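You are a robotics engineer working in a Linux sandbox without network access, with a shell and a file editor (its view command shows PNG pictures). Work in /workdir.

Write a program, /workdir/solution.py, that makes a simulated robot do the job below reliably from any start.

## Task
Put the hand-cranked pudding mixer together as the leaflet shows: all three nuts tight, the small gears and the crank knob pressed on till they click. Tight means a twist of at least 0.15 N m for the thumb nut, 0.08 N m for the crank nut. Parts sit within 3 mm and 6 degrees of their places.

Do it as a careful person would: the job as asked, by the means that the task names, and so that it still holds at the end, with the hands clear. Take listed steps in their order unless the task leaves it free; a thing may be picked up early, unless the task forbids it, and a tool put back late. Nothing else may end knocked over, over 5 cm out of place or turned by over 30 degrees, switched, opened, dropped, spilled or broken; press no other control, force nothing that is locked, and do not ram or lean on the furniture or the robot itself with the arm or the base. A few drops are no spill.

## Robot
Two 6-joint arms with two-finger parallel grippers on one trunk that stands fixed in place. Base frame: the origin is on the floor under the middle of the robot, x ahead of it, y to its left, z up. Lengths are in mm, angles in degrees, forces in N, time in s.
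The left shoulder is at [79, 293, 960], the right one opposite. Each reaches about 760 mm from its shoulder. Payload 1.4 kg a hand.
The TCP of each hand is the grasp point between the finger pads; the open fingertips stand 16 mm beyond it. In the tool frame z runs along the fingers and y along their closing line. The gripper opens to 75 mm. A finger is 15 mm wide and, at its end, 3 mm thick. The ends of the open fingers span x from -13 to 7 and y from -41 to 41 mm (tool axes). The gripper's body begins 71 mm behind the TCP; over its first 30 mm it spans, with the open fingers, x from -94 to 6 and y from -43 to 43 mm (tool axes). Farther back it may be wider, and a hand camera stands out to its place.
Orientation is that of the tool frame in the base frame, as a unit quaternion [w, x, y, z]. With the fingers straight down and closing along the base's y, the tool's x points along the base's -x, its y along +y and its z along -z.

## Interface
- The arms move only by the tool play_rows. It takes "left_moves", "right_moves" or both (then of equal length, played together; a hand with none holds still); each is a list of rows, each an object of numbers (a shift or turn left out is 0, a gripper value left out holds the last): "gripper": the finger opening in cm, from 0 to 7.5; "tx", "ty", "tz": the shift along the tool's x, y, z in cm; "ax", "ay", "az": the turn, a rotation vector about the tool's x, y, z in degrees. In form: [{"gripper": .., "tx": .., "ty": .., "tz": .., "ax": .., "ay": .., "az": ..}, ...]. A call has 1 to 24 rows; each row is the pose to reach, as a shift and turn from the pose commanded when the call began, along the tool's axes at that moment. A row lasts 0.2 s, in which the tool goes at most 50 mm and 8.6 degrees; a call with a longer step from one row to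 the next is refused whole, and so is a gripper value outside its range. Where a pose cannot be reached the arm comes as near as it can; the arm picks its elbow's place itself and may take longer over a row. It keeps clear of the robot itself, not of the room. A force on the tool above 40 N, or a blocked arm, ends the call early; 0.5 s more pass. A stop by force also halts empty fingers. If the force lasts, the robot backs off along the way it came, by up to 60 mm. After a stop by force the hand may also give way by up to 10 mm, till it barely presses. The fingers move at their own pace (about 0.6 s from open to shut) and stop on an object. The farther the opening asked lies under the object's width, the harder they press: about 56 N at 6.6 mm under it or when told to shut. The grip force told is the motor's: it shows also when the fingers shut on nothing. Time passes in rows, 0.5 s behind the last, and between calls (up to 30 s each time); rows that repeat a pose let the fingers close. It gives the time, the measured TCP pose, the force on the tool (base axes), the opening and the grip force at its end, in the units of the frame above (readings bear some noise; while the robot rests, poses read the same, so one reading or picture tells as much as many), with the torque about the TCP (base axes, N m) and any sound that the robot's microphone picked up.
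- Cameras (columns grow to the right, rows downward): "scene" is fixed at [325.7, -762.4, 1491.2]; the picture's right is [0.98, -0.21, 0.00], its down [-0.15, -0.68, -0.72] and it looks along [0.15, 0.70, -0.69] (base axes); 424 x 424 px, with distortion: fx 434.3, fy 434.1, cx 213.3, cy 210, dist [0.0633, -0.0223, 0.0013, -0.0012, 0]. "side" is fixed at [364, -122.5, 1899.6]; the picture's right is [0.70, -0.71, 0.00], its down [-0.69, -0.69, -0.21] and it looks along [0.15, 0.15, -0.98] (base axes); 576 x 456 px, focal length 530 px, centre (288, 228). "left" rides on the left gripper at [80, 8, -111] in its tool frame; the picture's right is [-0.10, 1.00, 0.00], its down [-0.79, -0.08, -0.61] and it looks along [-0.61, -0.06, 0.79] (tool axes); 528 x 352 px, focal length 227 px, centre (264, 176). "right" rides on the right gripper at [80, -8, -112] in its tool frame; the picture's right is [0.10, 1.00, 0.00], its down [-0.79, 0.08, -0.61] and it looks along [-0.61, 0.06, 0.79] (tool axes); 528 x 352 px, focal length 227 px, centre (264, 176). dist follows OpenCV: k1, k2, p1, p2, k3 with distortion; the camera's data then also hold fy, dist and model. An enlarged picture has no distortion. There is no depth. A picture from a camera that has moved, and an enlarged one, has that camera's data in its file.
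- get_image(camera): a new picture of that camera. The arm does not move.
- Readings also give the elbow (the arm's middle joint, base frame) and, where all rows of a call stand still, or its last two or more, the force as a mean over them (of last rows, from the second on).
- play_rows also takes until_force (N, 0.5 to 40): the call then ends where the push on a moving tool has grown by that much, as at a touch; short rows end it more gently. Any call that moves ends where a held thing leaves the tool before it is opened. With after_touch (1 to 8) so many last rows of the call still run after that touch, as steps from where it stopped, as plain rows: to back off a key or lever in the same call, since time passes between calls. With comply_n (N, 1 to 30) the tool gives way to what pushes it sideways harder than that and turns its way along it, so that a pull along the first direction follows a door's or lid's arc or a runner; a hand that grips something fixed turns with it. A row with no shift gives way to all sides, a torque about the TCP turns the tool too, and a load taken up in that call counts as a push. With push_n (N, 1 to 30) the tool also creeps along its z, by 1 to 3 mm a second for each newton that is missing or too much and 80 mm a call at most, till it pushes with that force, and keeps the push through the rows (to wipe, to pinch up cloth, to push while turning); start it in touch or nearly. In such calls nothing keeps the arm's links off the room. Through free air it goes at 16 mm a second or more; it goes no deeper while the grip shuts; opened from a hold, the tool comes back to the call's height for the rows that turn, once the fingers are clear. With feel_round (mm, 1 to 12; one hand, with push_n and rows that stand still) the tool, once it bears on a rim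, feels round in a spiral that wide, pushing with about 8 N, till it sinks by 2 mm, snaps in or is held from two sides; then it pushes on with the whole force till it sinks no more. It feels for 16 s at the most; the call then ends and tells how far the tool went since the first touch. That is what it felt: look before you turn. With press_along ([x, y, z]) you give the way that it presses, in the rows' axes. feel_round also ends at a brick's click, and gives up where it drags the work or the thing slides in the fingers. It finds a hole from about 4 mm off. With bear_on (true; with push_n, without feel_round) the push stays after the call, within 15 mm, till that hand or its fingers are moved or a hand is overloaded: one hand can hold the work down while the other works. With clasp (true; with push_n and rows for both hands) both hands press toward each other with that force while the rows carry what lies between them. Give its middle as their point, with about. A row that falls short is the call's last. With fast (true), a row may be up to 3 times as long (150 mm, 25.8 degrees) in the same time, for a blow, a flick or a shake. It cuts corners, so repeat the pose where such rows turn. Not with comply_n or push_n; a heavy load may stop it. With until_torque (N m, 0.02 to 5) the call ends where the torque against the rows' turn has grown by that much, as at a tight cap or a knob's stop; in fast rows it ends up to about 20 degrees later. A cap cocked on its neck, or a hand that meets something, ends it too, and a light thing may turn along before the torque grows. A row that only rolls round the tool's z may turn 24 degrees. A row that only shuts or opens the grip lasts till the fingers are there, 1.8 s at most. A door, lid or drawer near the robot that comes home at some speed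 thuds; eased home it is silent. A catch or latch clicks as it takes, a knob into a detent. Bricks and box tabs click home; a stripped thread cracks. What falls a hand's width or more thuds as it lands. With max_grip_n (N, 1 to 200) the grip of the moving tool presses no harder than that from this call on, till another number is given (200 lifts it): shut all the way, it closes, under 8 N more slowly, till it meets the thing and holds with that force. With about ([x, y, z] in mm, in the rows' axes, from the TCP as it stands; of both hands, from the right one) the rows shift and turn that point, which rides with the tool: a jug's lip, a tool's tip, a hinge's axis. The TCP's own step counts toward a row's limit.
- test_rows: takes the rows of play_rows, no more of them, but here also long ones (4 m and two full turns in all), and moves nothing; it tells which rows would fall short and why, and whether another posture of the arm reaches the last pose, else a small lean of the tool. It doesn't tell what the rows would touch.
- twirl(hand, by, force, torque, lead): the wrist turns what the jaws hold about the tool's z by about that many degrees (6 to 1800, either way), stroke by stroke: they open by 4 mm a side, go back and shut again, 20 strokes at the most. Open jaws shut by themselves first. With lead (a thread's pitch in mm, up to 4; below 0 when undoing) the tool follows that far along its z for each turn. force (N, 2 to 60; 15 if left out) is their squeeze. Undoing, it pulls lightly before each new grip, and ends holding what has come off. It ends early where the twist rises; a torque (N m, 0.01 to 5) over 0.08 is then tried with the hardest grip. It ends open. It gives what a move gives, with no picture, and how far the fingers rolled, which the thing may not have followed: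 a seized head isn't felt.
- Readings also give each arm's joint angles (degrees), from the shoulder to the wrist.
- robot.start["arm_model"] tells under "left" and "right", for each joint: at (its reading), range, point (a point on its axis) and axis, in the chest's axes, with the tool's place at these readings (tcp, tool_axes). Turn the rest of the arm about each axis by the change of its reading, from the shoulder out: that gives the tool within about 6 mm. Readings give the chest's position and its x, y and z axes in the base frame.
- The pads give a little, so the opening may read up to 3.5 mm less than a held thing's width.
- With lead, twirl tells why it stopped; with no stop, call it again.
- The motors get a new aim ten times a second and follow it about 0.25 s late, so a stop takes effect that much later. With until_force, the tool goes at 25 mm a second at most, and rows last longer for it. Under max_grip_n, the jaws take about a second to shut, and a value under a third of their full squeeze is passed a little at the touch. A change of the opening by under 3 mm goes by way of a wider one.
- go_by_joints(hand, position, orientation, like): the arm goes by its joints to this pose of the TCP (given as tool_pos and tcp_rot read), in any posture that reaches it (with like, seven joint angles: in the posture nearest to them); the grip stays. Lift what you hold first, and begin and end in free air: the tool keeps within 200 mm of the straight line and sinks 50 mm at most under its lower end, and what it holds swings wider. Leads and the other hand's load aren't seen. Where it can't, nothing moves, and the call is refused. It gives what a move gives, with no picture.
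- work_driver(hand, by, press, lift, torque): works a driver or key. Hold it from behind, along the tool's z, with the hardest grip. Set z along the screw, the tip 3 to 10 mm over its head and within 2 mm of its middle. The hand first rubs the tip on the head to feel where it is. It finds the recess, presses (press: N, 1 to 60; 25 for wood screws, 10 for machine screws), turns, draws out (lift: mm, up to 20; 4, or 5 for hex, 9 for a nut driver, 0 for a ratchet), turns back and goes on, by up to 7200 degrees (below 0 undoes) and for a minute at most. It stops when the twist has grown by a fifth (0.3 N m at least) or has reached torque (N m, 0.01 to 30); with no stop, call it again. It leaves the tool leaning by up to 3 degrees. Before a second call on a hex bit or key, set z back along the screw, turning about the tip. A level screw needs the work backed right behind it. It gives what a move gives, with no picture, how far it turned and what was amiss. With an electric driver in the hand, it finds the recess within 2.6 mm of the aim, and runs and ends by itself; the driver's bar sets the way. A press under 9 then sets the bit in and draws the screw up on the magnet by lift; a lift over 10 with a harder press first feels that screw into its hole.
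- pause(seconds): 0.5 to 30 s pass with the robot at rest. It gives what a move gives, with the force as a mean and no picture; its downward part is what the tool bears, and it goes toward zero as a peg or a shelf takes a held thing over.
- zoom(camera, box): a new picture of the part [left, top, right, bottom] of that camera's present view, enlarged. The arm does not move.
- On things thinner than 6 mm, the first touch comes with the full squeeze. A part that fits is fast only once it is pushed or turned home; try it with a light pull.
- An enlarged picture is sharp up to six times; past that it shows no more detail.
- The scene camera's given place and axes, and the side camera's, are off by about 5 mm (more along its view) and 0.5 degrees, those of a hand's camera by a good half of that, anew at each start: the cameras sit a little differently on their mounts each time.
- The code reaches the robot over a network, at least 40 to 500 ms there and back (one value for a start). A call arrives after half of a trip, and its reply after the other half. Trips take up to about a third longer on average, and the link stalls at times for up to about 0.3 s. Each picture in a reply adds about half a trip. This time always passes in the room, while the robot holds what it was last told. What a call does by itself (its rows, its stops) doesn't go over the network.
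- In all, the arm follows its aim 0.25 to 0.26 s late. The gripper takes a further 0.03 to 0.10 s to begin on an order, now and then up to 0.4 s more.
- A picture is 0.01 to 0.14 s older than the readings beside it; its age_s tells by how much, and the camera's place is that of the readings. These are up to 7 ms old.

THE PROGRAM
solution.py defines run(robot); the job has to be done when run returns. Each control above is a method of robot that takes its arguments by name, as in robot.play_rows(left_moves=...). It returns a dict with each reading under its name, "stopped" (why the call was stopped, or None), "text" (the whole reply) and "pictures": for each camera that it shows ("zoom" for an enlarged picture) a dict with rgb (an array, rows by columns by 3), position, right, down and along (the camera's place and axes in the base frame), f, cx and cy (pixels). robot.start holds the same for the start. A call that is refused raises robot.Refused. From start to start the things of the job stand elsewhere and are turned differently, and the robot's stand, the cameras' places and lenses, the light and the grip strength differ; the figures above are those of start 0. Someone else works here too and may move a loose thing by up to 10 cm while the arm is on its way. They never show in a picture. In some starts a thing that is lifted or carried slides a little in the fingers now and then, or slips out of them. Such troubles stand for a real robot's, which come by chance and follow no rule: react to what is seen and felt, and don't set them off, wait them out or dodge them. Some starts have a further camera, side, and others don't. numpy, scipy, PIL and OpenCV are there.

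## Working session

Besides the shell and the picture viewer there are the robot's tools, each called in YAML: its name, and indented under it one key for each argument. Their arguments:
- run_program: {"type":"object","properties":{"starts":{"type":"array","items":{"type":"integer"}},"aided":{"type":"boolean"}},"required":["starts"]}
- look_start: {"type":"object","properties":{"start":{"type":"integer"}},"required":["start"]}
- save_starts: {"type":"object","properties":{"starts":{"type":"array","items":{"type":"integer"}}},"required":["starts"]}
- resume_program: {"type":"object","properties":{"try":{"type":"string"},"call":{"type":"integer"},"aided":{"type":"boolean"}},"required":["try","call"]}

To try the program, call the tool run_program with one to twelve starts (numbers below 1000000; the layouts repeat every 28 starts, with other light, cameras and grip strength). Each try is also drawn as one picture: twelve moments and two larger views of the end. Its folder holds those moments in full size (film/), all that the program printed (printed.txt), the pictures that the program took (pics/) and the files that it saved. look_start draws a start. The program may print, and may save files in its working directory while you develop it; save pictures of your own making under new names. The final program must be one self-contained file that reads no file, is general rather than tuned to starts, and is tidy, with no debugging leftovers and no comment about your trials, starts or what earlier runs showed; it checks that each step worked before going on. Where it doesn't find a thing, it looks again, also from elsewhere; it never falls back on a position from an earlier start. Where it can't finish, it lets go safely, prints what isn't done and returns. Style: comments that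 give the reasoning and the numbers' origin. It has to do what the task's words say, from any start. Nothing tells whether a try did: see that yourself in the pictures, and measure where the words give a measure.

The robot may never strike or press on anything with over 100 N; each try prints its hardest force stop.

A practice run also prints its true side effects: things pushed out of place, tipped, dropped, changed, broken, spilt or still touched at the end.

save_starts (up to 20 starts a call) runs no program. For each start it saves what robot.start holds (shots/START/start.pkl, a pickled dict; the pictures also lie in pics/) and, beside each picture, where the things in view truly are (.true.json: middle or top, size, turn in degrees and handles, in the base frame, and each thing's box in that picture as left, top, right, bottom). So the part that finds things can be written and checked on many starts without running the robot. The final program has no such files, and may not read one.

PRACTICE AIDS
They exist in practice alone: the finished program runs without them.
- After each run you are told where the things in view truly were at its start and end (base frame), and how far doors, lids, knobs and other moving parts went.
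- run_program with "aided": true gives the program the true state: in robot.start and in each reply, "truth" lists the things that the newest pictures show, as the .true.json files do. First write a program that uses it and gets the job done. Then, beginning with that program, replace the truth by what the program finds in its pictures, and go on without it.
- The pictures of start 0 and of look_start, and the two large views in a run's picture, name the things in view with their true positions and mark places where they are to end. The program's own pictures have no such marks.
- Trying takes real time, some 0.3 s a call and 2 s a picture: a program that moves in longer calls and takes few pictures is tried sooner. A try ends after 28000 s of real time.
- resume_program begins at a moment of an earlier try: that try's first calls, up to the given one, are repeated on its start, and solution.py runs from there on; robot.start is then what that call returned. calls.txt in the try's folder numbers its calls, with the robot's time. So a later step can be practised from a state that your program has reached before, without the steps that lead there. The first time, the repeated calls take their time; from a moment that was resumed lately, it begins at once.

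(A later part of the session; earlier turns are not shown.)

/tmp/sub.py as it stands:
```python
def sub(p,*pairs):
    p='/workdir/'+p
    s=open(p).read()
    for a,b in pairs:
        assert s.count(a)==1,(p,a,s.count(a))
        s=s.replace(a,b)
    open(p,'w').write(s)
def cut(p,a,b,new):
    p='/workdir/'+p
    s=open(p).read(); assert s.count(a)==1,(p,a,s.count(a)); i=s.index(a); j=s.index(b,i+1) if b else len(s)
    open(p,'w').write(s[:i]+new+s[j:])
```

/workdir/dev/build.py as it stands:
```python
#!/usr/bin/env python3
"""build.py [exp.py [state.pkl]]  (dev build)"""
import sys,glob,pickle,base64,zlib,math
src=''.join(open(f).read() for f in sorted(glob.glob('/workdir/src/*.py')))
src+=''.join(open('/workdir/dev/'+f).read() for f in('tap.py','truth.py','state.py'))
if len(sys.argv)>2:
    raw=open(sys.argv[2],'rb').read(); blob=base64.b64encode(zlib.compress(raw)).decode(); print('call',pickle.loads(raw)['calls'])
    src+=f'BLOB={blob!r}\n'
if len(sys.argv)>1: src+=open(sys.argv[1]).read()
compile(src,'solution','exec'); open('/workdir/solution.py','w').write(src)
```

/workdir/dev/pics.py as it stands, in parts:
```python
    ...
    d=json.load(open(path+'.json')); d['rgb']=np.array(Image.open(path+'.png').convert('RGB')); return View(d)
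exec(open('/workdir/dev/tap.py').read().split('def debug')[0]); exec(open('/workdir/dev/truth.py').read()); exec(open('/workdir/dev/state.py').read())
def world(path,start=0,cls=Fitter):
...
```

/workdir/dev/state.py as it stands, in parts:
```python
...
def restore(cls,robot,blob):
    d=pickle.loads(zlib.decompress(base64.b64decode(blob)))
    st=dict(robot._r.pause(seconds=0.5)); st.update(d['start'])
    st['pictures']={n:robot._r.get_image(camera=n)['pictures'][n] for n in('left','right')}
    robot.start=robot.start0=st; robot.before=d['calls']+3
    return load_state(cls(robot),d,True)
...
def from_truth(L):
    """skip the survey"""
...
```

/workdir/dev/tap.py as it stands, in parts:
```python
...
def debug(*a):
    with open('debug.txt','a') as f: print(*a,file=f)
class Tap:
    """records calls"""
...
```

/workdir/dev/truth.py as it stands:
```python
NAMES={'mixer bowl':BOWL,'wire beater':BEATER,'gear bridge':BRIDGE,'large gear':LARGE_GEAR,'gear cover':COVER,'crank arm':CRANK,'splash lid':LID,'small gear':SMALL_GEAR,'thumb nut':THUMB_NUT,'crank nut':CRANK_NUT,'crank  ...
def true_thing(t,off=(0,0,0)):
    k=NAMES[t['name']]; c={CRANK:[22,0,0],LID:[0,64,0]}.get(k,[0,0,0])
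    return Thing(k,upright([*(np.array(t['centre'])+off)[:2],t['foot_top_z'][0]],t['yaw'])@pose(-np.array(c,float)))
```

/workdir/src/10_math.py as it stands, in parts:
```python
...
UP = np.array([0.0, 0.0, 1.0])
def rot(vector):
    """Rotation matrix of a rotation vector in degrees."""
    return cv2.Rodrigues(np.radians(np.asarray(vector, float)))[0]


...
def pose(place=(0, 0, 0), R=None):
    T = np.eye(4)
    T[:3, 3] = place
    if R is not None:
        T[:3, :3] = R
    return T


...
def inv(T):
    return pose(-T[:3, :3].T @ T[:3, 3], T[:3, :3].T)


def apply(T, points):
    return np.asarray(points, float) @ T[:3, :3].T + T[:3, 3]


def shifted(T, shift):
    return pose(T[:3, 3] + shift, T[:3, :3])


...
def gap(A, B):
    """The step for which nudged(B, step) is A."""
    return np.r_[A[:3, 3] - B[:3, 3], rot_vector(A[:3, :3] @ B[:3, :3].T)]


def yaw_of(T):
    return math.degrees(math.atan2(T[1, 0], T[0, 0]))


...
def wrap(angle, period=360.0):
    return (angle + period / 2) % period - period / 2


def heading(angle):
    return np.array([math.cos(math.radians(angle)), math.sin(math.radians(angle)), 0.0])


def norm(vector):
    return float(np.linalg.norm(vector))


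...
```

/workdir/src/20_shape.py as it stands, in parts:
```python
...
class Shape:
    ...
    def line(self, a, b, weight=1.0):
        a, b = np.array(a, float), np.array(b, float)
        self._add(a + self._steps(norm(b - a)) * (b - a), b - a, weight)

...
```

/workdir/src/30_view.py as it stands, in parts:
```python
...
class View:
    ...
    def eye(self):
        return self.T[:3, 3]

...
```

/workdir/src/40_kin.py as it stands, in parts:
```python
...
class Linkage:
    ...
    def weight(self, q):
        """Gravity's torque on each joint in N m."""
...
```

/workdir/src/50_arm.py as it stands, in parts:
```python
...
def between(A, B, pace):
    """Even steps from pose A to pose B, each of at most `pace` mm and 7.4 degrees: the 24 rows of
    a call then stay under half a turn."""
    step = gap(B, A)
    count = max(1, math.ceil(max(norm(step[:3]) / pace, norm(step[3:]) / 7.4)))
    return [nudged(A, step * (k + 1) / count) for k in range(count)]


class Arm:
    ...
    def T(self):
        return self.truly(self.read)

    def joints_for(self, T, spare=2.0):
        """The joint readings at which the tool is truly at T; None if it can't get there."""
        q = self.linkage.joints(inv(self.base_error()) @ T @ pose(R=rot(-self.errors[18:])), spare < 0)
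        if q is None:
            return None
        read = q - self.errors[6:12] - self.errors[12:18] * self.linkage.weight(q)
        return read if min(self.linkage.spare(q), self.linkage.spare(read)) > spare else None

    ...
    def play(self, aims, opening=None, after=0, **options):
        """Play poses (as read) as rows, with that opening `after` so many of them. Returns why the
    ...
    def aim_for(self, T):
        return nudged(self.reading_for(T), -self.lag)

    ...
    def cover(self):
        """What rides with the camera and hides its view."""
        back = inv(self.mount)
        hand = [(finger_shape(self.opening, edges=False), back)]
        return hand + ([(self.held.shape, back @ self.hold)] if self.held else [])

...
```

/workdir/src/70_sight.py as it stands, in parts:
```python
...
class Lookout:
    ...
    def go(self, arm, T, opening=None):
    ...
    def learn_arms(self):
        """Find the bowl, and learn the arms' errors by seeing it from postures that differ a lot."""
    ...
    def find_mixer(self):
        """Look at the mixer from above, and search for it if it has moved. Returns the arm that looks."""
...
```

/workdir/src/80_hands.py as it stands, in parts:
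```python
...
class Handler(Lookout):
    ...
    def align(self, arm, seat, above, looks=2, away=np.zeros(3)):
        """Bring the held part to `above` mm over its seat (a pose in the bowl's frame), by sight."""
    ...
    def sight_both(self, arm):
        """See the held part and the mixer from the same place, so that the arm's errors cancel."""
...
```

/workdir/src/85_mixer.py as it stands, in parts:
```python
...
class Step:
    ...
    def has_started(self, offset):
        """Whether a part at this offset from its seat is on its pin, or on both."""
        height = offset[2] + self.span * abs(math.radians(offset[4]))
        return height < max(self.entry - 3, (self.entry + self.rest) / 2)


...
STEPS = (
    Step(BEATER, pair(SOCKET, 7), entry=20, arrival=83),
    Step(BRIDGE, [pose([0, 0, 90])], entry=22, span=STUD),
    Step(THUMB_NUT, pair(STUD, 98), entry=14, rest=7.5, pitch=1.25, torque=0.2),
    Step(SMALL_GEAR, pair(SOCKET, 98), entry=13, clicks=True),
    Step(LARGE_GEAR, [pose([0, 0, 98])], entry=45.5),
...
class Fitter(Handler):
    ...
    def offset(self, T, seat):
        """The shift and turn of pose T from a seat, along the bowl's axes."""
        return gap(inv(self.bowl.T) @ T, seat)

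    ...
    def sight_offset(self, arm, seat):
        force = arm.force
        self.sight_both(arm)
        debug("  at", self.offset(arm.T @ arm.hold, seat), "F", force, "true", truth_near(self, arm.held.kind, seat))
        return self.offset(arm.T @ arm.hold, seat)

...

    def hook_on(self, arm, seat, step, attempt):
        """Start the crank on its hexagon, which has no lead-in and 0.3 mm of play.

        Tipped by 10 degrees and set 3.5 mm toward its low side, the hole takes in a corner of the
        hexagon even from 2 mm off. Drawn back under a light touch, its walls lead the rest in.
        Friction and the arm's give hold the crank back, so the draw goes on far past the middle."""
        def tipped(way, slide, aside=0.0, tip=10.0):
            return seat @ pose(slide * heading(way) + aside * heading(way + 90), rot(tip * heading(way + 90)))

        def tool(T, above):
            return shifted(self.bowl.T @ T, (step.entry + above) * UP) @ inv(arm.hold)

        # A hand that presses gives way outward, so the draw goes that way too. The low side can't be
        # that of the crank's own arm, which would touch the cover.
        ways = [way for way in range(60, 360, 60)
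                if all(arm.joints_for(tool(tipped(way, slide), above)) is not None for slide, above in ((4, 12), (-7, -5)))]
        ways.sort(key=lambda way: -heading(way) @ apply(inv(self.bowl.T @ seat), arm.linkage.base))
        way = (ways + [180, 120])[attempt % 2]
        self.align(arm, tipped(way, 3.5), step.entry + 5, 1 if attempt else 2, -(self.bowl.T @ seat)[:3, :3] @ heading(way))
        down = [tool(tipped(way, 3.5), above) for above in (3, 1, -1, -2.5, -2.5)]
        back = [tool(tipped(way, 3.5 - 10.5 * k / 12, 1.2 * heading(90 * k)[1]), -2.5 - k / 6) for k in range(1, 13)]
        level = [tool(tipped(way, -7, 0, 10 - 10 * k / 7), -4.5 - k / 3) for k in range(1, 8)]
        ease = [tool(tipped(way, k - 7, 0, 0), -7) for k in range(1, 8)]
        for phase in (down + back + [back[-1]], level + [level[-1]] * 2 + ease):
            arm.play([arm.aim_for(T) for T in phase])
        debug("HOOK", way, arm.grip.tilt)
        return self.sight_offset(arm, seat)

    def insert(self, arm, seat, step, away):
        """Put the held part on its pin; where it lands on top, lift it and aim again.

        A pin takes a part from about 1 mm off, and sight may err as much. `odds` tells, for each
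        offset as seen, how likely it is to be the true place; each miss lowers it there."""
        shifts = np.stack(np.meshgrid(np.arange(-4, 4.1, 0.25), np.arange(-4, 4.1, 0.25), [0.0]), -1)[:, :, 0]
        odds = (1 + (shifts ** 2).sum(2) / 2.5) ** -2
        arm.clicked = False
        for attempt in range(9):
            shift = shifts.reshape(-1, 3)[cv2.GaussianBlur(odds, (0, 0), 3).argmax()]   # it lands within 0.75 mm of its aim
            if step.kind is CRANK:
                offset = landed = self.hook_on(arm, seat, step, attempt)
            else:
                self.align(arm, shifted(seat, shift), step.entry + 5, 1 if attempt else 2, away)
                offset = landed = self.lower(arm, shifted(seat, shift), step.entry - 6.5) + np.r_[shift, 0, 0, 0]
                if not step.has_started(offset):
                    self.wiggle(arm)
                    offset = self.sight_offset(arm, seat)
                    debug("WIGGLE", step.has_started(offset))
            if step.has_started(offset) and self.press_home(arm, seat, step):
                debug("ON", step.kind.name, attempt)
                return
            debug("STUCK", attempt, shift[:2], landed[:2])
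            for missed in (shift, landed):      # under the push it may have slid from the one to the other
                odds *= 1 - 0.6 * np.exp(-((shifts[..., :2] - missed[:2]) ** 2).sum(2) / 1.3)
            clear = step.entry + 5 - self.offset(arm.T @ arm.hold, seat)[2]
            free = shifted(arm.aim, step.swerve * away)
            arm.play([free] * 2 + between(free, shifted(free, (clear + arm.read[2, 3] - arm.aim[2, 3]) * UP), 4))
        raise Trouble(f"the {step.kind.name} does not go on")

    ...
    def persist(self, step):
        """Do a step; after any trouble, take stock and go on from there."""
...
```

```bash
cd /workdir; ls runs/037_start3; for s in 3 10; do grep -hE "^(INWARD|TRY|PH|RESULT)" runs/037_start$s/debug.txt | sed 's/  */ /g' | cut -c1-170 | head -32; done; ls -d runs/03[3-6]* | tr '\n' ' '
```

```text
calls.txt
debug.txt
film
film.png
pics
printed.txt
solution.py
state_bridge0.pkl
state_largegear0.pkl
state_surveyed.pkl
state_trouble1.pkl
state_trouble2.pkl
INWARD 146 [120, 180, 60, 240, 0, 300] right 20 0 hand -164
TRY way 120 rel -26
PH down seen [ 3.2 -1.9 10.4 -0.5 10.2 0.2] read [ 2.3 -1.1 9.4] F [0. 1. 1.] bowl [0.1 0.2] [-0.3 3.9 12. ] y1 t10
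PH back seen [ 0.7 -0.1 10.3 0.1 9.4 -0.3] read [-2.6 0.2 9. ] F [5. 3. 4.] bowl [-1.8 1.6] [ 3.1 0.6 11. ] y0 t9
PH level seen [-0.2 -0.2 2.5 0.3 -1.4 -0.4] read [-1. 1. 4.] F [ 7. 2. -1.] bowl [-0.7 0.2] [ 4.4 -2.2 1. ] y0 t2
PH home seen [ 0. 0.6 1.4 0. -0.6 -0.3] read [ 0.8 -0.6 1.6] F [ 1. 0. -1.] bowl [ 1.3 -2.3] [ 3.4 -2.4 -0. ] y0 t1
RESULT -26 True
TRY way 180 rel 34
PH down seen [ 2.8 0.4 9.9 0.2 10.2 -0.3] read [3.2 0.8 9.2] F [-1. 1. 2.] bowl [ 0. -0.4] [-1.7 -1.9 13. ] y0 t10
PH back seen [-0.5 -0.1 4.4 -0.5 9. -0.7] read [-2. -1.5 4.3] F [ 6. -4. -1.] bowl [-1.6 -2. ] [ 2.3 -1.1 7. ] y-1 t9
PH level seen [ 0. -0.3 4.1 -0.3 -1.1 -0.1] read [-0.9 -0.1 3.7] F [ 7. -3. -1.] bowl [-0.6 -0.7] [ 3.3 -1.4 3. ] y0 t1
PH home seen [-0.5 -0.4 0.7 0.2 -0.4 -0.3] read [1.7 2.1 1.8] F [-3. 4. 1.] bowl [1.8 1.6] [ 3.3 -1.4 -0. ] y0 t0
RESULT 34 True
TRY way 60 rel -86
PH down seen [ 4.4 -0.9 10.4 -0.2 9.9 -0.2] read [ 2.8 -0.5 9.6] F [-0. -0. 0.] bowl [-1. 0.6] [5.7 3.9 8. ] y0 t10
PH back seen [ 1.6 -1.3 9.6 -0.5 9.3 -0.4] read [-2.5 -1.5 8.9] F [ 2. -3. 7.] bowl [-3. 0.5] [ 5.2 -0.1 7. ] y0 t9
PH level seen [-4.1 -2.1 10.5 -0.7 -0.4 -0.6] read [-3.8 -2.9 9.3] F [1. 2. 4.] bowl [ 1.1 -0.9] [ 1.9 -6.5 10. ] y0 t1
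PH home seen [-4. -2.2 10.3 -1. -0.1 -0.7] read [-1.1 -2.7 10.3] F [-1. -3. 9.] bowl [ 4.1 -0.3] [ 1.8 -6.5 10. ] y0 t1
RESULT -86 False
TRY way 240 rel 94
PH down seen [ 3.1 -0.2 10. 0.2 10.3 -0.5] read [ 3.8 0. 10. ] F [ 0. -1. 3.] bowl [-0.9 0.3] [-0.1 -6.4 11. ] y-1 t11
PH back seen [-0.1 0.6 9.8 0.1 9.5 -0.6] read [-2.1 0.8 9.6] F [ 2. -6. 4.] bowl [-3. -0.5] [ 2.5 -3.1 11. ] y-1 t10
PH level seen [-1. 0.5 0.2 -0.4 -0.4 -0.2] read [-1.4 -0.4 2.1] F [ 2. -3. -1.] bowl [ 0.3 -0.7] [ 3. 1.6 -0. ] y0 t1
PH home seen [-0.7 0.3 3.4 0.1 -0.7 -0.3] read [3.3 0.7 3.1] F [-1. -2. -1.] bowl [ 3.5 -0.3] [3. 1.6 3. ] y0 t1
RESULT 94 True
TRY way 0 rel -146
PH down seen [ 2.9 0.9 9.9 0.2 5.9 -0.6] read [ 2.4 -0. 9.4] F [-4. 2. 1.] bowl [0. 0.1] [6.9 2. 7. ] y0 t6
PH back seen [ 3. 0.9 9.7 -0.2 4.5 -0. ] read [ 0.3 -2.1 9.6] F [ 5. -2. 6.] bowl [-2.6 -2.2] [6.9 2.1 8. ] y0 t4
PH level seen [ 3.4 1. 10. -0.1 -2.5 -0.1] read [ 1.9 -0.3 9.5] F [ 3. -1. 9.] bowl [-0.7 -0.3] [ 4.9 1.9 11. ] y0 t3
PH home seen [ 3.3 0.8 9.8 0.5 -0.7 -0.3] read [4.8 2.1 9.7] F [-5. 3. 5.] bowl [1.6 1.9] [ 5. 1.8 10. ] y0 t1
RESULT -146 False
TRY way 120 rel -26
runs/033_start11 runs/033_start14 runs/033_start29 runs/033_start34 runs/033_start35 runs/033_start4 runs/033_start40 runs/033_start44 runs/033_start46 runs/033_start59 runs/034_start11 runs/034_start2 runs/034_start5 runs/034_start8 runs/035_start1 runs/035_start10 runs/035_start4 runs/035_start7 runs/036_start0 runs/036_start1 runs/036_start12 runs/036_start13 runs/036_start14 runs/036_start16 runs/036_start18 runs/036_start19 runs/036_start3 runs/036_start4 runs/036_start6 runs/036_start9 
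```

```bash
cd /workdir; cat > dev/x3.py <<'EOF'
def trials(L,arm,seat,step,away):
    def rise():
        clear = step.entry + 7 - L.offset(arm.T @ arm.hold, seat)[2]
        arm.play(arm.line(shifted(arm.aim, (clear + arm.read[2, 3] - arm.aim[2, 3]) * UP), 4))
    err=0
    def tipped(way, slide, aside=0.0, tip=10.0):
        return seat @ pose(slide * heading(way) + (aside+err) * heading(way + 90), rot(tip * heading(way + 90)))
    def tool(T, above):
        return shifted(L.bowl.T @ T, (step.entry + above) * UP) @ inv(arm.hold)
    def see(tag,way):
        F=arm.force; b=L.bowl.T; rd=inv(L.bowl.T@seat@pose(R=rot([0,0,way])))@arm.T@arm.hold@pose(R=rot([0,0,way]))
        L.sight_both(arm)
        R=L.bowl.T@seat@pose(R=rot([0,0,way])); o=inv(R)@arm.T@arm.hold@pose(R=rot([0,0,way]))
        debug('PH',tag,'seen',gap(o,np.eye(4)).round(1),'read',gap(rd,np.eye(4))[:3].round(1),'F',(F@R[:3,:3]).round(0),'bowl',((L.bowl.T-b)[:3,3]@R[:3,:3]).round(1)[:2])
        return o[2,3]
    inward=apply(inv(L.bowl.T@seat),arm.linkage.base); ang=math.degrees(math.atan2(inward[1],inward[0]))
    ways=sorted(range(60,360,60),key=lambda w:abs(wrap(w-ang)))
    debug('INWARD',round(ang),ways,arm.name,arm.grip.tilt,round(yaw_of(seat)),'hand',round(yaw_of(inv(L.bowl.T@seat)@arm.T)))
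    for way,err in [(ways[0],0),(ways[1],0),(ways[0],1.3),(ways[0],-1.3),(ways[1],1.3),(ways[1],-1.3)]:
      for V in (0,1,2):
        try:
            L.align(arm, tipped(way, 3.5), step.entry + 5, 1, -(L.bowl.T @ seat)[:3, :3] @ heading(way))
            debug('TRY V',V,'way',way,'rel',round(wrap(way-ang)),'err',err)
            down = [tool(tipped(way, 3.5), above) for above in (3, 1, -1, -2.5, -2.5)]
            if V==0:
                back = [tool(tipped(way, 3.5 - 10.5 * k / 12, 1.2 * heading(90 * k)[1]), -2.5 - k / 6) for k in range(1, 13)]
                level = [tool(tipped(way, -7, 0, 10 - 10 * k / 7), -4.5 - k / 3) for k in range(1, 8)]
                ease = [tool(tipped(way, k - 7, 0, 0), -7) for k in range(1, 8)]
                for phase in (down + back + [back[-1]], level + [level[-1]] * 2 + ease):
                    arm.play([arm.aim_for(T) for T in phase])
            else:
                def mk(f):
                    return [arm.aim_for(T) for T in f()]
                arm.play(mk(lambda:down))
                if V==2: see('down ',way)
                arm.play(mk(lambda:[tool(tipped(way, 3.5 - 10.5 * min(k / 8,1), min(k/3,4) * heading(45 * k)[1]), -2.5 - min(k / 6,2)) for k in range(1, 25)]))
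                if V==2: see('back ',way)
                arm.play(mk(lambda:[tool(tipped(way, -7, 3*heading(45*k)[1], max(10 - k,0)), -4.5 - min(k / 4,2.5)) for k in range(1, 17)]+[tool(tipped(way, k - 7, 0, 0), -7) for k in range(1, 8)]))
            z=see('home ',way)
            debug('RESULT V',V,'rel',round(wrap(way-ang)),'err',err,z<6.5)
        except Trouble as e:
            debug('TROUBLE',e); rise(); L.find_mixer(); L.go(arm,tool(seat,25))
        rise()
    raise SystemError
def run(robot):
    robot=Tap(robot); L=Fitter(robot); L.learn_arms(); from_truth(L); L.must_search=False
    L.table=np.array([[min(apply(t.T,t.kind.rim)[:,0].min() for t in L.things)-8,L.middle[1]-560],[760,L.middle[1]+560]])
    try:
        for step in (STEPS[1],STEPS[4],STEPS[5]): L.persist(step)
        L.insert=lambda *a: trials(L,*a)
        L.persist(STEPS[6])
    except (Trouble,SystemError) as e: debug('END',e)
EOF
python3 dev/build.py dev/x3.py
```

```text
(no output)
```

run_program:
  starts: [37,44,34,42]
  aided: true

```text
start 37: the program ran to its end; ended at 717 s after 482 calls; force stops 0; side effects: hw crank is still touched; picture: runs/039_start37/film.png
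truly, at the start (base frame, mm): mixer bowl middle [548.0, 144.0, 776.0], turned -90.0 degrees; wire beater middle [278.0, -175.0, 772.0], turned -96.0 degrees; wire beater middle [602.0, -286.0, 772.0], turned 134.0 degrees; gear bridge middle [323.0, 428.0, 751.0], turned -85.0 degrees; large gear middle [326.0, 154.0, 737.0], turned -65.0 degrees; gear cover middle [443.0, -131.0, 735.0], turned -93.0 degrees; crank arm middle [382.0, 73.0, 731.0], turned 13.0 degrees; splash lid middle [418.0, 467.0, 738.0], turned -85.0 degrees; splash lid middle [515.0, 476.0, 738.0], turned -85.0 degrees; small gear middle [321.0, 16.0, 728.0], turned -173.0 degrees; small gear middle [388.0, -312.0, 728.0], turned -46.0 degrees; thumb nut middle [375.0, -110.0, 731.0], turned 51.0 degrees; thumb nut middle [503.0, -332.0, 727.0], turned 124.0 degrees; crank nut middle [413.0, 232.0, 726.0], turned -13.0 degrees; crank knob middle [654.0, 333.0, 738.0], turned -17.0 degrees; grey gear tray middle [448.0, -146.0, 732.0], turned -90.0 degrees
truly, at the end (base frame, mm): mixer bowl middle [444.0, 78.0, 776.0], turned -109.0 degrees; wire beater middle [278.0, -175.0, 772.0], turned -96.0 degrees; wire beater middle [602.0, -286.0, 772.0], turned 134.0 degrees; gear bridge middle [445.0, 79.0, 837.0], turned -109.0 degrees; large gear middle [445.0, 79.0, 835.0], turned -170.0 degrees; gear cover middle [445.0, 79.0, 829.0], turned -109.0 degrees; crank arm middle [456.0, 102.0, 868.0], turned 70.0 degrees; splash lid middle [418.0, 467.0, 738.0], turned -85.0 degrees; splash lid middle [515.0, 476.0, 738.0], turned -85.0 degrees; small gear middle [321.0, 16.0, 728.0], turned -173.0 degrees; small gear middle [388.0, -312.0, 728.0], turned -46.0 degrees; thumb nut middle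 [375.0, -110.0, 731.0], turned 51.0 degrees; thumb nut middle [503.0, -332.0, 727.0], turned 124.0 degrees; crank nut middle [413.0, 232.0, 726.0], turned -13.0 degrees; crank knob middle [654.0, 333.0, 738.0], turned -17.0 degrees; grey gear tray middle [448.0, -146.0, 732.0], turned -90.0 degrees

start 44: the program ran to its end; ended at 700 s after 510 calls; force stops 0; side effects: hw crank is still touched; picture: runs/039_start44/film.png
truly, at the start (base frame, mm): mixer bowl middle [584.0, 59.0, 776.0], turned -86.0 degrees; wire beater middle [660.0, -218.0, 772.0], turned -168.0 degrees; wire beater middle [633.0, -327.0, 776.0], turned 107.0 degrees; gear bridge middle [408.0, 351.0, 751.0], turned -86.0 degrees; large gear middle [426.0, 61.0, 737.0], turned -96.0 degrees; gear cover middle [517.0, -225.0, 735.0], turned -57.0 degrees; crank arm middle [613.0, -457.0, 731.0], turned -93.0 degrees; splash lid middle [502.0, 390.0, 738.0], turned -86.0 degrees; splash lid middle [600.0, 397.0, 738.0], turned -86.0 degrees; small gear middle [312.0, -181.0, 728.0], turned -59.0 degrees; small gear middle [393.0, -5.0, 728.0], turned 111.0 degrees; thumb nut middle [323.0, -280.0, 727.0], turned -2.0 degrees; thumb nut middle [375.0, -54.0, 727.0], turned 143.0 degrees; crank nut middle [319.0, 347.0, 726.0], turned -68.0 degrees; crank knob middle [351.0, 114.0, 738.0], turned 157.0 degrees; grey gear tray middle [498.0, -246.0, 732.0], turned -90.0 degrees
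truly, at the end (base frame, mm): mixer bowl middle [416.0, 54.0, 776.0], turned -87.0 degrees; wire beater middle [660.0, -218.0, 772.0], turned -168.0 degrees; wire beater middle [633.0, -327.0, 776.0], turned 107.0 degrees; gear bridge middle [417.0, 53.0, 837.0], turned -87.0 degrees; large gear middle [417.0, 52.0, 835.0], turned 33.0 degrees; gear cover middle [417.0, 53.0, 829.0], turned 93.0 degrees; crank arm middle [421.0, 25.0, 869.0], turned -88.0 degrees; splash lid middle [502.0, 390.0, 738.0], turned -86.0 degrees; splash lid middle [600.0, 397.0, 738.0], turned -86.0 degrees; small gear middle [312.0, -181.0, 728.0], turned -59.0 degrees; small gear middle [330.0, 207.0, 728.0], turned 126.0 degrees; thumb nut middle [323.0, -280.0, 727.0], turned -2.0 degrees; thumb nut middle [492.0, 268.0, 731.0], turned -142.0 degrees; crank nut middle [319.0, 347.0, 726.0], turned -68.0 degrees; crank knob middle [348.0, 547.0, 738.0], turned -128.0 degrees; grey gear tray middle [498.0, -246.0, 732.0], turned -90.0 degrees

start 34: the program ran to its end; ended at 872 s after 521 calls; force stops 0; side effects: hw crank is still touched; picture: runs/039_start34/film.png
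truly, at the start (base frame, mm): mixer bowl middle [606.0, 5.0, 776.0], turned -91.0 degrees; wire beater middle [431.0, -142.0, 772.0], turned -117.0 degrees; wire beater middle [767.0, -191.0, 772.0], turned 80.0 degrees; gear bridge middle [413.0, 309.0, 751.0], turned -91.0 degrees; large gear middle [399.0, -33.0, 737.0], turned 155.0 degrees; gear cover middle [549.0, -288.0, 735.0], turned -108.0 degrees; crank arm middle [431.0, -340.0, 735.0], turned 85.0 degrees; splash lid middle [510.0, 340.0, 738.0], turned -91.0 degrees; splash lid middle [608.0, 339.0, 738.0], turned -91.0 degrees; small gear middle [450.0, 102.0, 728.0], turned 128.0 degrees; small gear middle [638.0, -459.0, 728.0], turned -74.0 degrees; thumb nut middle [459.0, -523.0, 727.0], turned -163.0 degrees; thumb nut middle [361.0, -293.0, 727.0], turned 175.0 degrees; crank nut middle [734.0, 184.0, 726.0], turned -149.0 degrees; crank knob middle [705.0, 246.0, 738.0], turned 49.0 degrees; grey lid tray middle [518.0, 308.0, 726.0], turned -91.0 degrees
truly, at the end (base frame, mm): mixer bowl middle [456.0, 47.0, 776.0], turned -105.0 degrees; wire beater middle [431.0, -142.0, 772.0], turned -117.0 degrees; wire beater middle [767.0, -191.0, 772.0], turned 80.0 degrees; gear bridge middle [457.0, 48.0, 837.0], turned -105.0 degrees; large gear middle [457.0, 49.0, 835.0], turned -104.0 degrees; gear cover middle [458.0, 48.0, 829.0], turned -105.0 degrees; crank arm middle [464.0, 73.0, 865.0], turned 76.0 degrees; splash lid middle [510.0, 340.0, 738.0], turned -91.0 degrees; splash lid middle [608.0, 339.0, 738.0], turned -91.0 degrees; small gear middle [522.0, 221.0, 732.0], turned 159.0 degrees; small gear middle [638.0, -459.0, 728.0], turned -74.0 degrees; thumb nut middle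 [459.0, -523.0, 727.0], turned -163.0 degrees; thumb nut middle [361.0, -293.0, 727.0], turned 175.0 degrees; crank nut middle [734.0, 184.0, 726.0], turned -149.0 degrees; crank knob middle [705.0, 246.0, 738.0], turned 49.0 degrees; grey lid tray middle [518.0, 308.0, 726.0], turned -91.0 degrees
Trying again: the small gear is not where it was.

start 42: the program ran to its end; ended at 889 s after 520 calls; force stops 0; side effects: hw crank is still touched; picture: runs/039_start42/film.png
truly, at the start (base frame, mm): mixer bowl middle [609.0, 151.0, 776.0], turned -91.0 degrees; wire beater middle [576.0, -20.0, 776.0], turned -171.0 degrees; wire beater middle [640.0, -219.0, 776.0], turned 7.0 degrees; gear bridge middle [421.0, 443.0, 751.0], turned -89.0 degrees; large gear middle [416.0, -43.0, 741.0], turned -132.0 degrees; gear cover middle [498.0, -101.0, 735.0], turned -90.0 degrees; crank arm middle [386.0, -239.0, 735.0], turned -44.0 degrees; splash lid middle [442.0, 190.0, 734.0], turned -89.0 degrees; splash lid middle [616.0, 478.0, 738.0], turned -89.0 degrees; small gear middle [342.0, 95.0, 728.0], turned -167.0 degrees; small gear middle [447.0, -363.0, 728.0], turned -178.0 degrees; thumb nut middle [530.0, -371.0, 727.0], turned -89.0 degrees; thumb nut middle [562.0, -207.0, 731.0], turned -165.0 degrees; crank nut middle [364.0, 188.0, 726.0], turned 83.0 degrees; crank knob middle [458.0, 43.0, 738.0], turned -20.0 degrees; grey gear tray middle [498.0, -146.0, 732.0], turned -90.0 degrees
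truly, at the end (base frame, mm): mixer bowl middle [431.0, 157.0, 776.0], turned -112.0 degrees; wire beater middle [362.0, 640.0, 772.0], turned -81.0 degrees; wire beater middle [640.0, -219.0, 776.0], turned 7.0 degrees; gear bridge middle [431.0, 155.0, 837.0], turned -112.0 degrees; large gear middle [432.0, 155.0, 835.0], turned -171.0 degrees; gear cover middle [432.0, 156.0, 829.0], turned -112.0 degrees; crank arm middle [423.0, 133.0, 868.0], turned -111.0 degrees; splash lid middle [519.0, 438.0, 738.0], turned 105.0 degrees; splash lid middle [616.0, 478.0, 738.0], turned -89.0 degrees; small gear middle [498.0, 359.0, 732.0], turned -122.0 degrees; small gear middle [447.0, -363.0, 728.0], turned -178.0 degrees; thumb nut middle [530.0, -371.0, 727.0], turned -89.0 degrees; thumb nut middle [562.0, -207.0, 731.0], turned -165.0 degrees; crank nut middle [358.0, 300.0, 726.0], turned 113.0 degrees; crank knob middle [458.0, 43.0, 738.0], turned -20.0 degrees; grey lid tray middle [526.0, 445.0, 726.0], turned -89.0 degrees
```

```bash
cd /workdir; for s in 37 44 34 42; do echo == $s; grep -hE "^(INWARD|TROUBLE)" runs/039_start$s/debug.txt; grep -hE "^RESULT" runs/039_start$s/debug.txt | awk '{k=$5" "$7; r[k]=r[k]" "substr($8,1,1); if(!(k in o)){o[k]=++n; ks[n]=k}} END{for(i=1;i<=n;i++) print ks[i], r[ks[i]]}'; done;  for s in 37 44 34 42; do echo == $s; grep -hE "^(TRY|PH|RESULT)" runs/039_start$s/debug.txt | grep -A3 "TRY V 2" | grep -v '^--' | sed 's/  */ /g' | cut -c1-170; done
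```

```text
== 37
INWARD 81 [60, 120, 180, 300, 240] left 0 -2 hand 167
-21 0  F F F
39 0  F T F
-21 1.3  F T T
-21 -1.3  F T T
39 1.3  F T T
39 -1.3  T T T
== 44
INWARD -127 [240, 180, 300, 120, 60] left 0 -180 hand -179
7 0  F T T
-53 0  F T T
7 1.3  T T T
7 -1.3  F F F
-53 1.3  F T T
-53 -1.3  F F F
== 34
TROUBLE the small gear is not where it was
INWARD 146 [120, 180, 60, 240, 300] right 20 0 hand 152
-26 0  T T T
34 0  T T T
-26 1.3  T T T
-26 -1.3  F F T
34 1.3  F T F
34 -1.3  T T T
== 42
INWARD -89 [300, 240, 180, 60, 120] left 0 -180 hand -31
29 0  F F F
-31 0  T T T
29 1.3  F F F
29 -1.3  F F F
-31 1.3  F T T
-31 -1.3  T T T
== 37
TRY V 2 way 60 rel -21 err 0
PH down seen [ 2.6 -0.4 9.4 0.2 10.1 0. ] read [ 3.2 -0.1 8.9] F [-0. -1. 3.] bowl [0.3 0.1]
PH back seen [ 0.8 0.1 9.6 1.3 8.8 -0.4] read [-0.6 2.6 8.9] F [ 3. -2. 10.] bowl [-1.5 2.3]
PH home seen [-2.9 1.8 9.7 0.1 0.5 -0.6] read [-1.5 0.7 9.7] F [-2. -2. 12.] bowl [ 1.1 -1.7]
TRY V 2 way 120 rel 39 err 0
PH down seen [ 3.8 0.7 9.7 0.1 9.9 -0.4] read [4.3 0.8 9.8] F [-2. 2. 6.] bowl [-0.2 0. ]
PH back seen [ 1.9 0.8 10.1 0.6 8.1 -0.6] read [1.4 0.2 9.2] F [ 5. -3. 6.] bowl [-0.9 -0.6]
PH home seen [ 1. 1.3 10.5 1. 0.1 0. ] read [ 2.4 1.7 10.1] F [-2. 0. 12.] bowl [1.6 0.4]
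TRY V 2 way 60 rel -21 err 1.3
PH down seen [ 3.8 0.3 10.1 0.2 10.2 0. ] read [4.5 0.1 9.4] F [-0. -1. 1.] bowl [ 0.4 -0.3]
PH back seen [-1.1 0.2 3.6 0.3 8.4 -0.2] read [-2. 2.9 4.6] F [ 0. -1. 1.] bowl [-1.8 2.2]
PH home seen [-0.3 1.7 1.9 -0. 0.2 -0.4] read [0.6 1.1 1.6] F [-3. -1. -0.] bowl [ 0.8 -1. ]
TRY V 2 way 60 rel -21 err -1.3
PH down seen [ 3. -0.9 10.2 0.3 10.4 0. ] read [ 3.4 -0.1 9.9] F [-2. -2. 5.] bowl [0.3 0.2]
PH back seen [-1.1 0.3 3.4 0.6 8.4 -0.3] read [-1.7 1.8 4.6] F [-2. -0. 2.] bowl [-1. 1.2]
PH home seen [-0.7 0.2 1.3 0. -0.5 -0.5] read [ 0.1 -0.3 1.6] F [-3. -2. -1.] bowl [ 0.8 -1.8]
TRY V 2 way 120 rel 39 err 1.3
PH down seen [ 3.1 1.9 10.2 0.2 10. -0.2] read [3.8 1.6 9.9] F [-0. -1. 1.] bowl [ 0.2 -0.4]
PH back seen [-0.4 0.5 4.9 -0.3 8.7 -0.2] read [-0.6 -0.2 5.1] F [ 5. -3. -0.] bowl [-1.2 -0.6]
PH home seen [-0.6 0.1 2. 0.2 -0.5 -0.1] read [0.9 1.1 2.5] F [-3. 2. -0.] bowl [1.3 0.9]
TRY V 2 way 120 rel 39 err -1.3
PH down seen [ 2.6 0.7 10. 0.5 10.1 -0.3] read [ 3.1 -0.1 9.3] F [-1. 1. 6.] bowl [-0.2 -0.5]
PH back seen [-0.3 0.2 3.9 0.3 8.4 -0.6] read [-1.1 -1.1 4.2] F [ 4. -2. -1.] bowl [-1.2 -1. ]
PH home seen [-0.9 -0.3 0.6 0.2 -0.1 0.3] read [0.9 0.6 1.3] F [-3. 3. 0.] bowl [0.8 0.6]
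== 44
TRY V 2 way 240 rel 7 err 0
PH down seen [ 2.6 -1.4 9.8 -0.2 10.4 -0. ] read [ 3.3 -0.7 8.6] F [ 1. -0. -0.] bowl [0.3 0.3]
PH back seen [-0.7 0.1 4.6 0.1 8.8 0.2] read [-0.8 0.3 4.2] F [ 3. -1. -1.] bowl [-1.1 -0.5]
PH home seen [-0.6 1.3 1.3 0.8 -1.4 0.1] read [0.7 1.5 1.3] F [-4. 2. -1.] bowl [0.4 0.6]
TRY V 2 way 180 rel -53 err 0
PH down seen [ 3.4 -1. 9.5 -0.1 10.2 0.4] read [ 3.7 -0. 8.6] F [-1. -1. 2.] bowl [0.1 0.2]
PH back seen [ 1.9 -0.8 9.4 0. 8.5 0.2] read [-0.7 1.8 8.9] F [-1. -2. 7.] bowl [-2.4 1.8]
PH home seen [-1.6 0.6 0.5 1.9 0.5 -0.8] read [ 0.8 -0.3 1.6] F [-3. -4. 2.] bowl [ 1.7 -1.6]
TRY V 2 way 240 rel 7 err 1.3
PH down seen [ 3.1 1. 10.3 -0.2 10.2 -0.3] read [3.8 1.6 8.5] F [ 2. -1. 0.] bowl [0.4 0.2]
PH back seen [-0.6 0.1 3.4 -0. 8.4 0.2] read [-0.5 0.2 3.8] F [-3. 1. 1.] bowl [-1. -0.4]
PH home seen [-0.7 0.8 1.8 0.3 -1.7 0.1] read [0.3 0.7 2.1] F [-5. 0. 1.] bowl [0.1 0.4]
TRY V 2 way 240 rel 7 err -1.3
PH down seen [ 2.7 -2.3 10.5 -0.2 10.2 0. ] read [ 3.5 -2.3 8.9] F [-0. 0. 3.] bowl [ 0.2 -0.1]
PH back seen [ 1.6 -2.7 10.5 -0.4 8.6 0.2] read [ 1.8 -3.3 9.1] F [ 5. -2. 7.] bowl [-0.3 -1.1]
PH home seen [ 1. -2.6 9.8 0.1 -1.1 -0. ] read [ 2.5 -2.3 9.6] F [-2. 1. 11.] bowl [0.6 1.1]
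TRY V 2 way 180 rel -53 err 1.3
PH down seen [ 3.9 0.2 9.8 -0.1 10. -0.1] read [3.8 1.5 8.4] F [0. 1. 3.] bowl [-0.1 0.4]
PH back seen [-0.6 0.2 4.4 0.3 9.3 -0. ] read [-2.8 1.7 4.7] F [-3. -3. 4.] bowl [-1.8 0.8]
PH home seen [-1.3 0.5 0.5 1.6 0.8 -0.4] read [0.5 0.4 1.3] F [-3. -4. 3.] bowl [ 1.5 -0.4]
TRY V 2 way 180 rel -53 err -1.3
PH down seen [ 3.8 -2.7 10.4 -0.3 10.3 0. ] read [ 3.9 -1.7 9.6] F [-2. -1. 5.] bowl [0.2 0.2]
PH back seen [ 3.3 -2.7 10.2 -0.3 8.7 0.1] read [0.5 0. 9.5] F [ 1. -3. 9.] bowl [-3.1 2.1]
PH home seen [-0.2 -1.5 10. -0. 0.1 -0.4] read [ 2.8 -2.3 9. ] F [-3. -2. 10.] bowl [ 2.6 -1. ]
== 34
TRY V 2 way 120 rel -26 err 0
PH down seen [ 2.2 -1.1 10. -0.4 10.3 0. ] read [ 3.1 -0.6 9.5] F [1. 0. 2.] bowl [0.1 0.1]
PH back seen [-0.1 -0.3 3.6 0.9 8.6 -0.3] read [-1.8 1.7 3.9] F [-3. -2. 3.] bowl [-1.5 1.9]
PH home seen [ 0.1 0.5 1. -0.3 -0.6 0.3] read [ 1.1 -1.2 1.3] F [-6. -2. 0.] bowl [ 1. -1.4]
TRY V 2 way 180 rel 34 err 0
PH down seen [ 2.4 -0.3 10. 0.2 10.1 -0.2] read [ 2.7 -0.4 9.3] F [ 0. -0. 1.] bowl [ 0.1 -0.3]
PH back seen [-0.3 -0.3 4. -0.8 8.8 -0. ] read [-1. -1.7 4.1] F [ 6. -5. 1.] bowl [-2. -1.7]
PH home seen [-0.9 -0.2 0.5 0.2 -0.1 0.3] read [1. 1. 1.7] F [-4. 3. 0.] bowl [1.3 1.4]
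TRY V 2 way 120 rel -26 err 1.3
PH down seen [ 2.3 1.1 10.4 -0.1 10.4 -0.3] read [2.5 1.2 9.5] F [-1. -0. 2.] bowl [0.3 0.1]
PH back seen [ 0.3 0.1 3.9 0.4 8.7 -0.2] read [-0.9 2.3 4.4] F [-2. -1. 4.] bowl [-1.7 2.4]
PH home seen [ 0.1 0.4 1.3 -0.8 -0.4 0.4] read [ 1.1 -0.4 1.8] F [-5. -2. 0.] bowl [ 0.7 -1.4]
TRY V 2 way 120 rel -26 err -1.3
PH down seen [ 2.5 -1.6 10.3 -0. 10.3 -0.2] read [ 3. -0.8 9.7] F [-2. 0. 3.] bowl [-0.1 0.2]
PH back seen [ 0.1 -0.2 3.7 0.9 8.7 -0.3] read [-0.8 1.2 3.9] F [-1. -1. 3.] bowl [-1.4 1.1]
PH home seen [-0. -0.3 1.9 -0.2 -0.5 0.3] read [ 1.5 -1.3 2.3] F [-5. -1. -1.] bowl [ 1.5 -1.2]
TRY V 2 way 180 rel 34 err 1.3
PH down seen [ 2.6 2.4 11.4 0.1 10.5 -0.1] read [ 2.6 2. 10.6] F [-1. 1. 5.] bowl [ 0.2 -0.6]
PH back seen [-0.5 3.9 11.4 0. 8.5 -0.2] read [-1.8 1.7 10.2] F [ 7. -4. 8.] bowl [-2. -2.5]
PH home seen [-3.5 2. 10.4 0.5 0.1 0.2] read [-2.1 3.7 10.7] F [-1. 0. 10.] bowl [1.5 1.5]
TRY V 2 way 180 rel 34 err -1.3
PH down seen [ 2.6 -1.3 10.4 0. 10. -0.1] read [ 2.6 -1.6 9.9] F [-0. -0. 1.] bowl [ 0.2 -0.6]
PH back seen [ 0.1 -0.6 4.1 0.1 8.7 -0.2] read [-0.9 -2.3 4.1] F [ 6. -4. 2.] bowl [-1.7 -1.5]
PH home seen [-0.6 -0.8 0.6 0.2 -0.2 0. ] read [1.1 0.2 1.9] F [-4. 1. 0.] bowl [1.2 0.9]
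== 42
TRY V 2 way 300 rel 29 err 0
PH down seen [ 3.9 1.3 8.6 -0. 10.2 -0.1] read [3.1 0.7 8.4] F [-1. -0. 4.] bowl [ 0.1 -0.3]
PH back seen [ 2.7 0.9 8.7 0.3 8.2 -0.3] read [1.1 0.5 8.1] F [ 4. -2. 8.] bowl [-0.6 -0.5]
PH home seen [ 2.5 1. 9.2 0.8 -0.5 -0.2] read [2.2 1.3 9.1] F [-3. -1. 14.] bowl [0.8 0.6]
TRY V 2 way 240 rel -31 err 0
PH down seen [ 3.9 0. 8.4 0.3 10.1 -0.1] read [ 3.8 -1.1 8.4] F [-1. 1. 2.] bowl [0.3 0.3]
PH back seen [ 0. 0.3 8.5 0.6 10.1 0.1] read [-1.7 1.6 8.6] F [ 1. -3. 9.] bowl [-1.9 2.2]
PH home seen [-0.4 1.1 0. -0.2 0.3 -0. ] read [ 1. -1.9 1.3] F [-3. -3. -0.] bowl [ 1.2 -1.9]
TRY V 2 way 300 rel 29 err 1.3
PH down seen [ 3.7 2.1 8.6 0.2 10.2 -0.1] read [2.9 1.5 8.2] F [ 1. -0. 1.] bowl [-0.2 -0.3]
PH back seen [ 1.8 1.7 8.6 0.6 8.4 -0.2] read [0.4 0.9 8.1] F [ 3. -1. 6.] bowl [-0.6 -1.1]
PH home seen [ 1.7 1.7 9.3 0.7 -0.5 -0.4] read [1.3 2.2 8.9] F [-2. -0. 11.] bowl [1. 0.5]
TRY V 2 way 300 rel 29 err -1.3
PH down seen [ 3.7 -1.2 8.1 -1.4 9.5 0.2] read [ 2.5 -1.7 8.2] F [ 1. -1. 2.] bowl [ 0.2 -0.6]
PH back seen [ 2. -0.8 8.1 0.9 8.8 -0.5] read [ 0.7 -0.8 7.9] F [ 3. -2. 4.] bowl [-0.8 -0.2]
PH home seen [ 2.1 -0.3 9.2 2.1 0.5 -0.2] read [ 1.9 -0.3 7.9] F [-4. 1. 11.] bowl [1.3 0.4]
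TRY V 2 way 240 rel -31 err 1.3
PH down seen [ 3.5 2.4 9.3 0.2 10. -0.3] read [3.5 1.9 9. ] F [1. 1. 1.] bowl [0.3 0.6]
PH back seen [-0.9 0.5 3.5 -0.3 9.2 0.1] read [-2.2 0.8 4.4] F [ 0. -2. -0.] bowl [-1.8 1.3]
PH home seen [-0.2 1. 1.3 -0.9 0.7 -0. ] read [ 1. -1.4 1.3] F [-3. -2. -1.] bowl [ 1.4 -1.5]
TRY V 2 way 240 rel -31 err -1.3
PH down seen [ 3.3 -1.4 8.7 0.3 10.1 0.1] read [ 3.1 -2.2 8.5] F [-1. -0. 1.] bowl [0.1 0.4]
PH back seen [-0.9 -0.2 2.8 0.2 9.4 -0.5] read [-2.1 0.4 3.9] F [-1. -3. 0.] bowl [-1.7 1.5]
PH home seen [-0.8 0.6 1.2 -0.4 0.8 -0.2] read [ 0.3 -2.1 1.3] F [-3. -1. -0.] bowl [ 1.3 -2.1]
```

```bash
cd /workdir; cat > /tmp/e.py <<'EOF'
exec(open('/tmp/sub.py').read())
cut('src/85_mixer.py','    def hook_on(','    def insert(','''    def hook_on(self, arm, seat, step, attempt):
        """Start the crank on its hexagon, which has no lead-in and 0.3 mm of play.

        Tipped by 10 degrees and set 3.5 mm toward its low side, the hole takes in a side of the
        hexagon even from 2 mm off. Drawn back under a light touch, its walls lead the rest in.
        Friction and the arm's give hold the crank back, so the hand aims far past the middle, and shakes."""
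        def tipped(way, slide, aside=0.0, tip=10.0):
            return seat @ pose(slide * heading(way) + aside * heading(way + 90), rot(tip * heading(way + 90)))

        def tool(way, slide, aside, tip, above):
            return shifted(self.bowl.T @ tipped(way, slide, aside, tip), (step.entry + above) * UP) @ inv(arm.hold)

        def shake(start, end):
            """From one (slide, aside, tip, height) to another, swaying sideways and up and down."""
            arm.play([arm.aim_for(tool(way, *(start + (end - start) * min(k / 8, 1) + min(k / 8, 1) * np.array(
                [0, 4 * heading(45 * k)[1], 0, 1.5 * heading(60 * k)[1]])))) for k in range(1, 25)])
            return self.sight_offset(arm, seat)

        # A hand that presses gives way outward, so the draw goes that way too. The low side can't be
        # that of the crank's own arm, which would touch the cover.
        ways = [way for way in range(60, 360, 60)
                if all(arm.joints_for(tool(way, slide, 0, 10, above)) is not None for slide, above in ((4, 12), (-12, -5)))]
        ways.sort(key=lambda way: -heading(way) @ apply(inv(self.bowl.T @ seat), arm.linkage.base))
        way = (ways + [180, 120])[attempt % 2]
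        self.align(arm, tipped(way, 3.5), step.entry + 5, 1 if attempt else 2, -(self.bowl.T @ seat)[:3, :3] @ heading(way))
        arm.play([arm.aim_for(tool(way, 3.5, 0, 10, above)) for above in (3, 1, -1, -2.5, -2.5)])
        now, goal = np.array([3.5, 0, 10, -2.5]), np.array([-8, 0, 10, -3.5])
        for _ in range(4):
            offset, now = shake(now, goal), goal
            slide, aside, _ = rot([0, 0, -yaw_of(seat) - way]) @ offset[:3]
            debug("HOOK", way, arm.grip.tilt, now, round(slide, 1), round(aside, 1), round(offset[2], 1))
            if step.has_started(offset) or slide < -2 or abs(aside) > 2.5:
                break
            # Short of the middle it needs a harder draw; at the middle, less tip and more weight.
            goal = now + ([-3.5, -1.5 * aside, 0, 0] if slide > 0.8 else [0, -1.5 * aside, -3, -1.5])
        if not step.has_started(offset):
            arm.play([arm.aim_for(tool(way, *step)) for step in np.linspace(now, [0, 0, now[2], 0], 4)])
            return self.sight_offset(arm, seat)
        arm.play([arm.aim_for(tool(way, *step)) for step in np.linspace(now, [0, 0, 0, -8], 12)])
        return self.sight_offset(arm, seat)

'''.replace('''        if not step.has_started(offset):
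            arm.play([arm.aim_for(tool(way, *step)) for step in np.linspace(now, [0, 0, now[2], 0], 4)])
            return self.sight_offset(arm, seat)
        arm.play([arm.aim_for(tool(way, *step)) for step in np.linspace(now, [0, 0, 0, -8], 12)])
''','''        ease = np.r_[np.linspace(now, [now[0], now[1], 0, -7], 8), np.linspace([now[0], now[1], 0, -7], [0, 0, 0, -7], 8)]
        arm.play([arm.aim_for(tool(way, *numbers)) for numbers in ease])
'''))
sub('dev/build.py',('''    raw=open(sys.argv[2],'rb').read(); blob=base64.b64encode(zlib.compress(raw)).decode(); print('call',pickle.loads(raw)['calls'])
    src+=f'BLOB={blob!r}\\n\'''','''    raws=[open(f,'rb').read() for f in sys.argv[2:]]; blob=[base64.b64encode(zlib.compress(raw)).decode() for raw in raws]; print('call',[pickle.loads(raw)['calls'] for raw in raws])
    src+=f'BLOB={blob!r}\\n\''''))
sub('dev/state.py',('''    d=pickle.loads(zlib.decompress(base64.b64decode(blob)))
    st=dict(robot._r.pause(seconds=0.5)); st.update(d['start'])''','''    st=dict(robot._r.pause(seconds=0.5))
    d=min((pickle.loads(zlib.decompress(base64.b64decode(b))) for b in blob),key=lambda d:sum(norm(a['read'][:3,3]-st[n+'_tool_pos']) for a,n in zip(d['arms'],('left','right'))))
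    st.update(d['start'])'''))
EOF
python3 /tmp/e.py; cat > dev/x4.py <<'EOF'
def trials(L,arm,seat,step,away):
    for k in range(10):
        try:
            off=L.hook_on(arm,seat,step,k+2)
            debug('RESULT',step.has_started(off),off)
            if k>=9: break
            clear = step.entry + 5 - L.offset(arm.T @ arm.hold, seat)[2]
            arm.play([arm.aim] * 2 + between(arm.aim, shifted(arm.aim, (clear + arm.read[2, 3] - arm.aim[2, 3]) * UP), 4))
        except Trouble as e:
            debug('TROUBLE',e); break
    raise SystemError
def run(robot):
    robot=Tap(robot); L=restore(Fitter,robot,BLOB); L.must_search=False
    try:
        L.insert=lambda *a: trials(L,*a)
        L.persist(STEPS[6])
    except (Trouble,SystemError) as e: debug('END',e)
EOF
python3 dev/build.py dev/x4.py runs/039_start42/state_cover0.pkl runs/039_start37/state_cover0.pkl
```

```text
call [266, 244]
```

resume_program:
  try: "039_start42"
  call: 266
  aided: true

```text
start 42: the program ran to its end; ended at 754 s after 184 calls; force stops 0; side effects: hw crank is still touched; picture: runs/040_start42/film.png
truly, at the start (base frame, mm): mixer bowl middle [609.0, 151.0, 776.0], turned -91.0 degrees; wire beater middle [576.0, -20.0, 776.0], turned -171.0 degrees; wire beater middle [640.0, -219.0, 776.0], turned 7.0 degrees; gear bridge middle [421.0, 443.0, 751.0], turned -89.0 degrees; large gear middle [416.0, -43.0, 741.0], turned -132.0 degrees; gear cover middle [498.0, -101.0, 735.0], turned -90.0 degrees; crank arm middle [386.0, -239.0, 735.0], turned -44.0 degrees; splash lid middle [442.0, 190.0, 734.0], turned -89.0 degrees; splash lid middle [616.0, 478.0, 738.0], turned -89.0 degrees; small gear middle [342.0, 95.0, 728.0], turned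 -167.0 degrees; small gear middle [447.0, -363.0, 728.0], turned -178.0 degrees; thumb nut middle [530.0, -371.0, 727.0], turned -89.0 degrees; thumb nut middle [562.0, -207.0, 731.0], turned -165.0 degrees; crank nut middle [364.0, 188.0, 726.0], turned 83.0 degrees; crank knob middle [458.0, 43.0, 738.0], turned -20.0 degrees; grey gear tray middle [498.0, -146.0, 732.0], turned -90.0 degrees
truly, at the end (base frame, mm): mixer bowl middle [431.0, 158.0, 776.0], turned -111.0 degrees; wire beater middle [362.0, 640.0, 772.0], turned -81.0 degrees; wire beater middle [640.0, -219.0, 776.0], turned 7.0 degrees; gear bridge middle [431.0, 156.0, 837.0], turned -111.0 degrees; large gear middle [431.0, 156.0, 835.0], turned -171.0 degrees; gear cover middle [432.0, 157.0, 829.0], turned -112.0 degrees; crank arm middle [422.0, 134.0, 856.0], turned -111.0 degrees; splash lid middle [519.0, 438.0, 738.0], turned 105.0 degrees; splash lid middle [616.0, 478.0, 738.0], turned -89.0 degrees; small gear middle [498.0, 359.0, 732.0], turned -122.0 degrees; small gear middle [447.0, -363.0, 728.0], turned -178.0 degrees; thumb nut middle [530.0, -371.0, 727.0], turned -89.0 degrees; thumb nut middle [562.0, -207.0, 731.0], turned -165.0 degrees; crank nut middle [358.0, 300.0, 726.0], turned 113.0 degrees; crank knob middle [458.0, 43.0, 738.0], turned -20.0 degrees; grey lid tray middle [526.0, 444.0, 726.0], turned -89.0 degrees
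```

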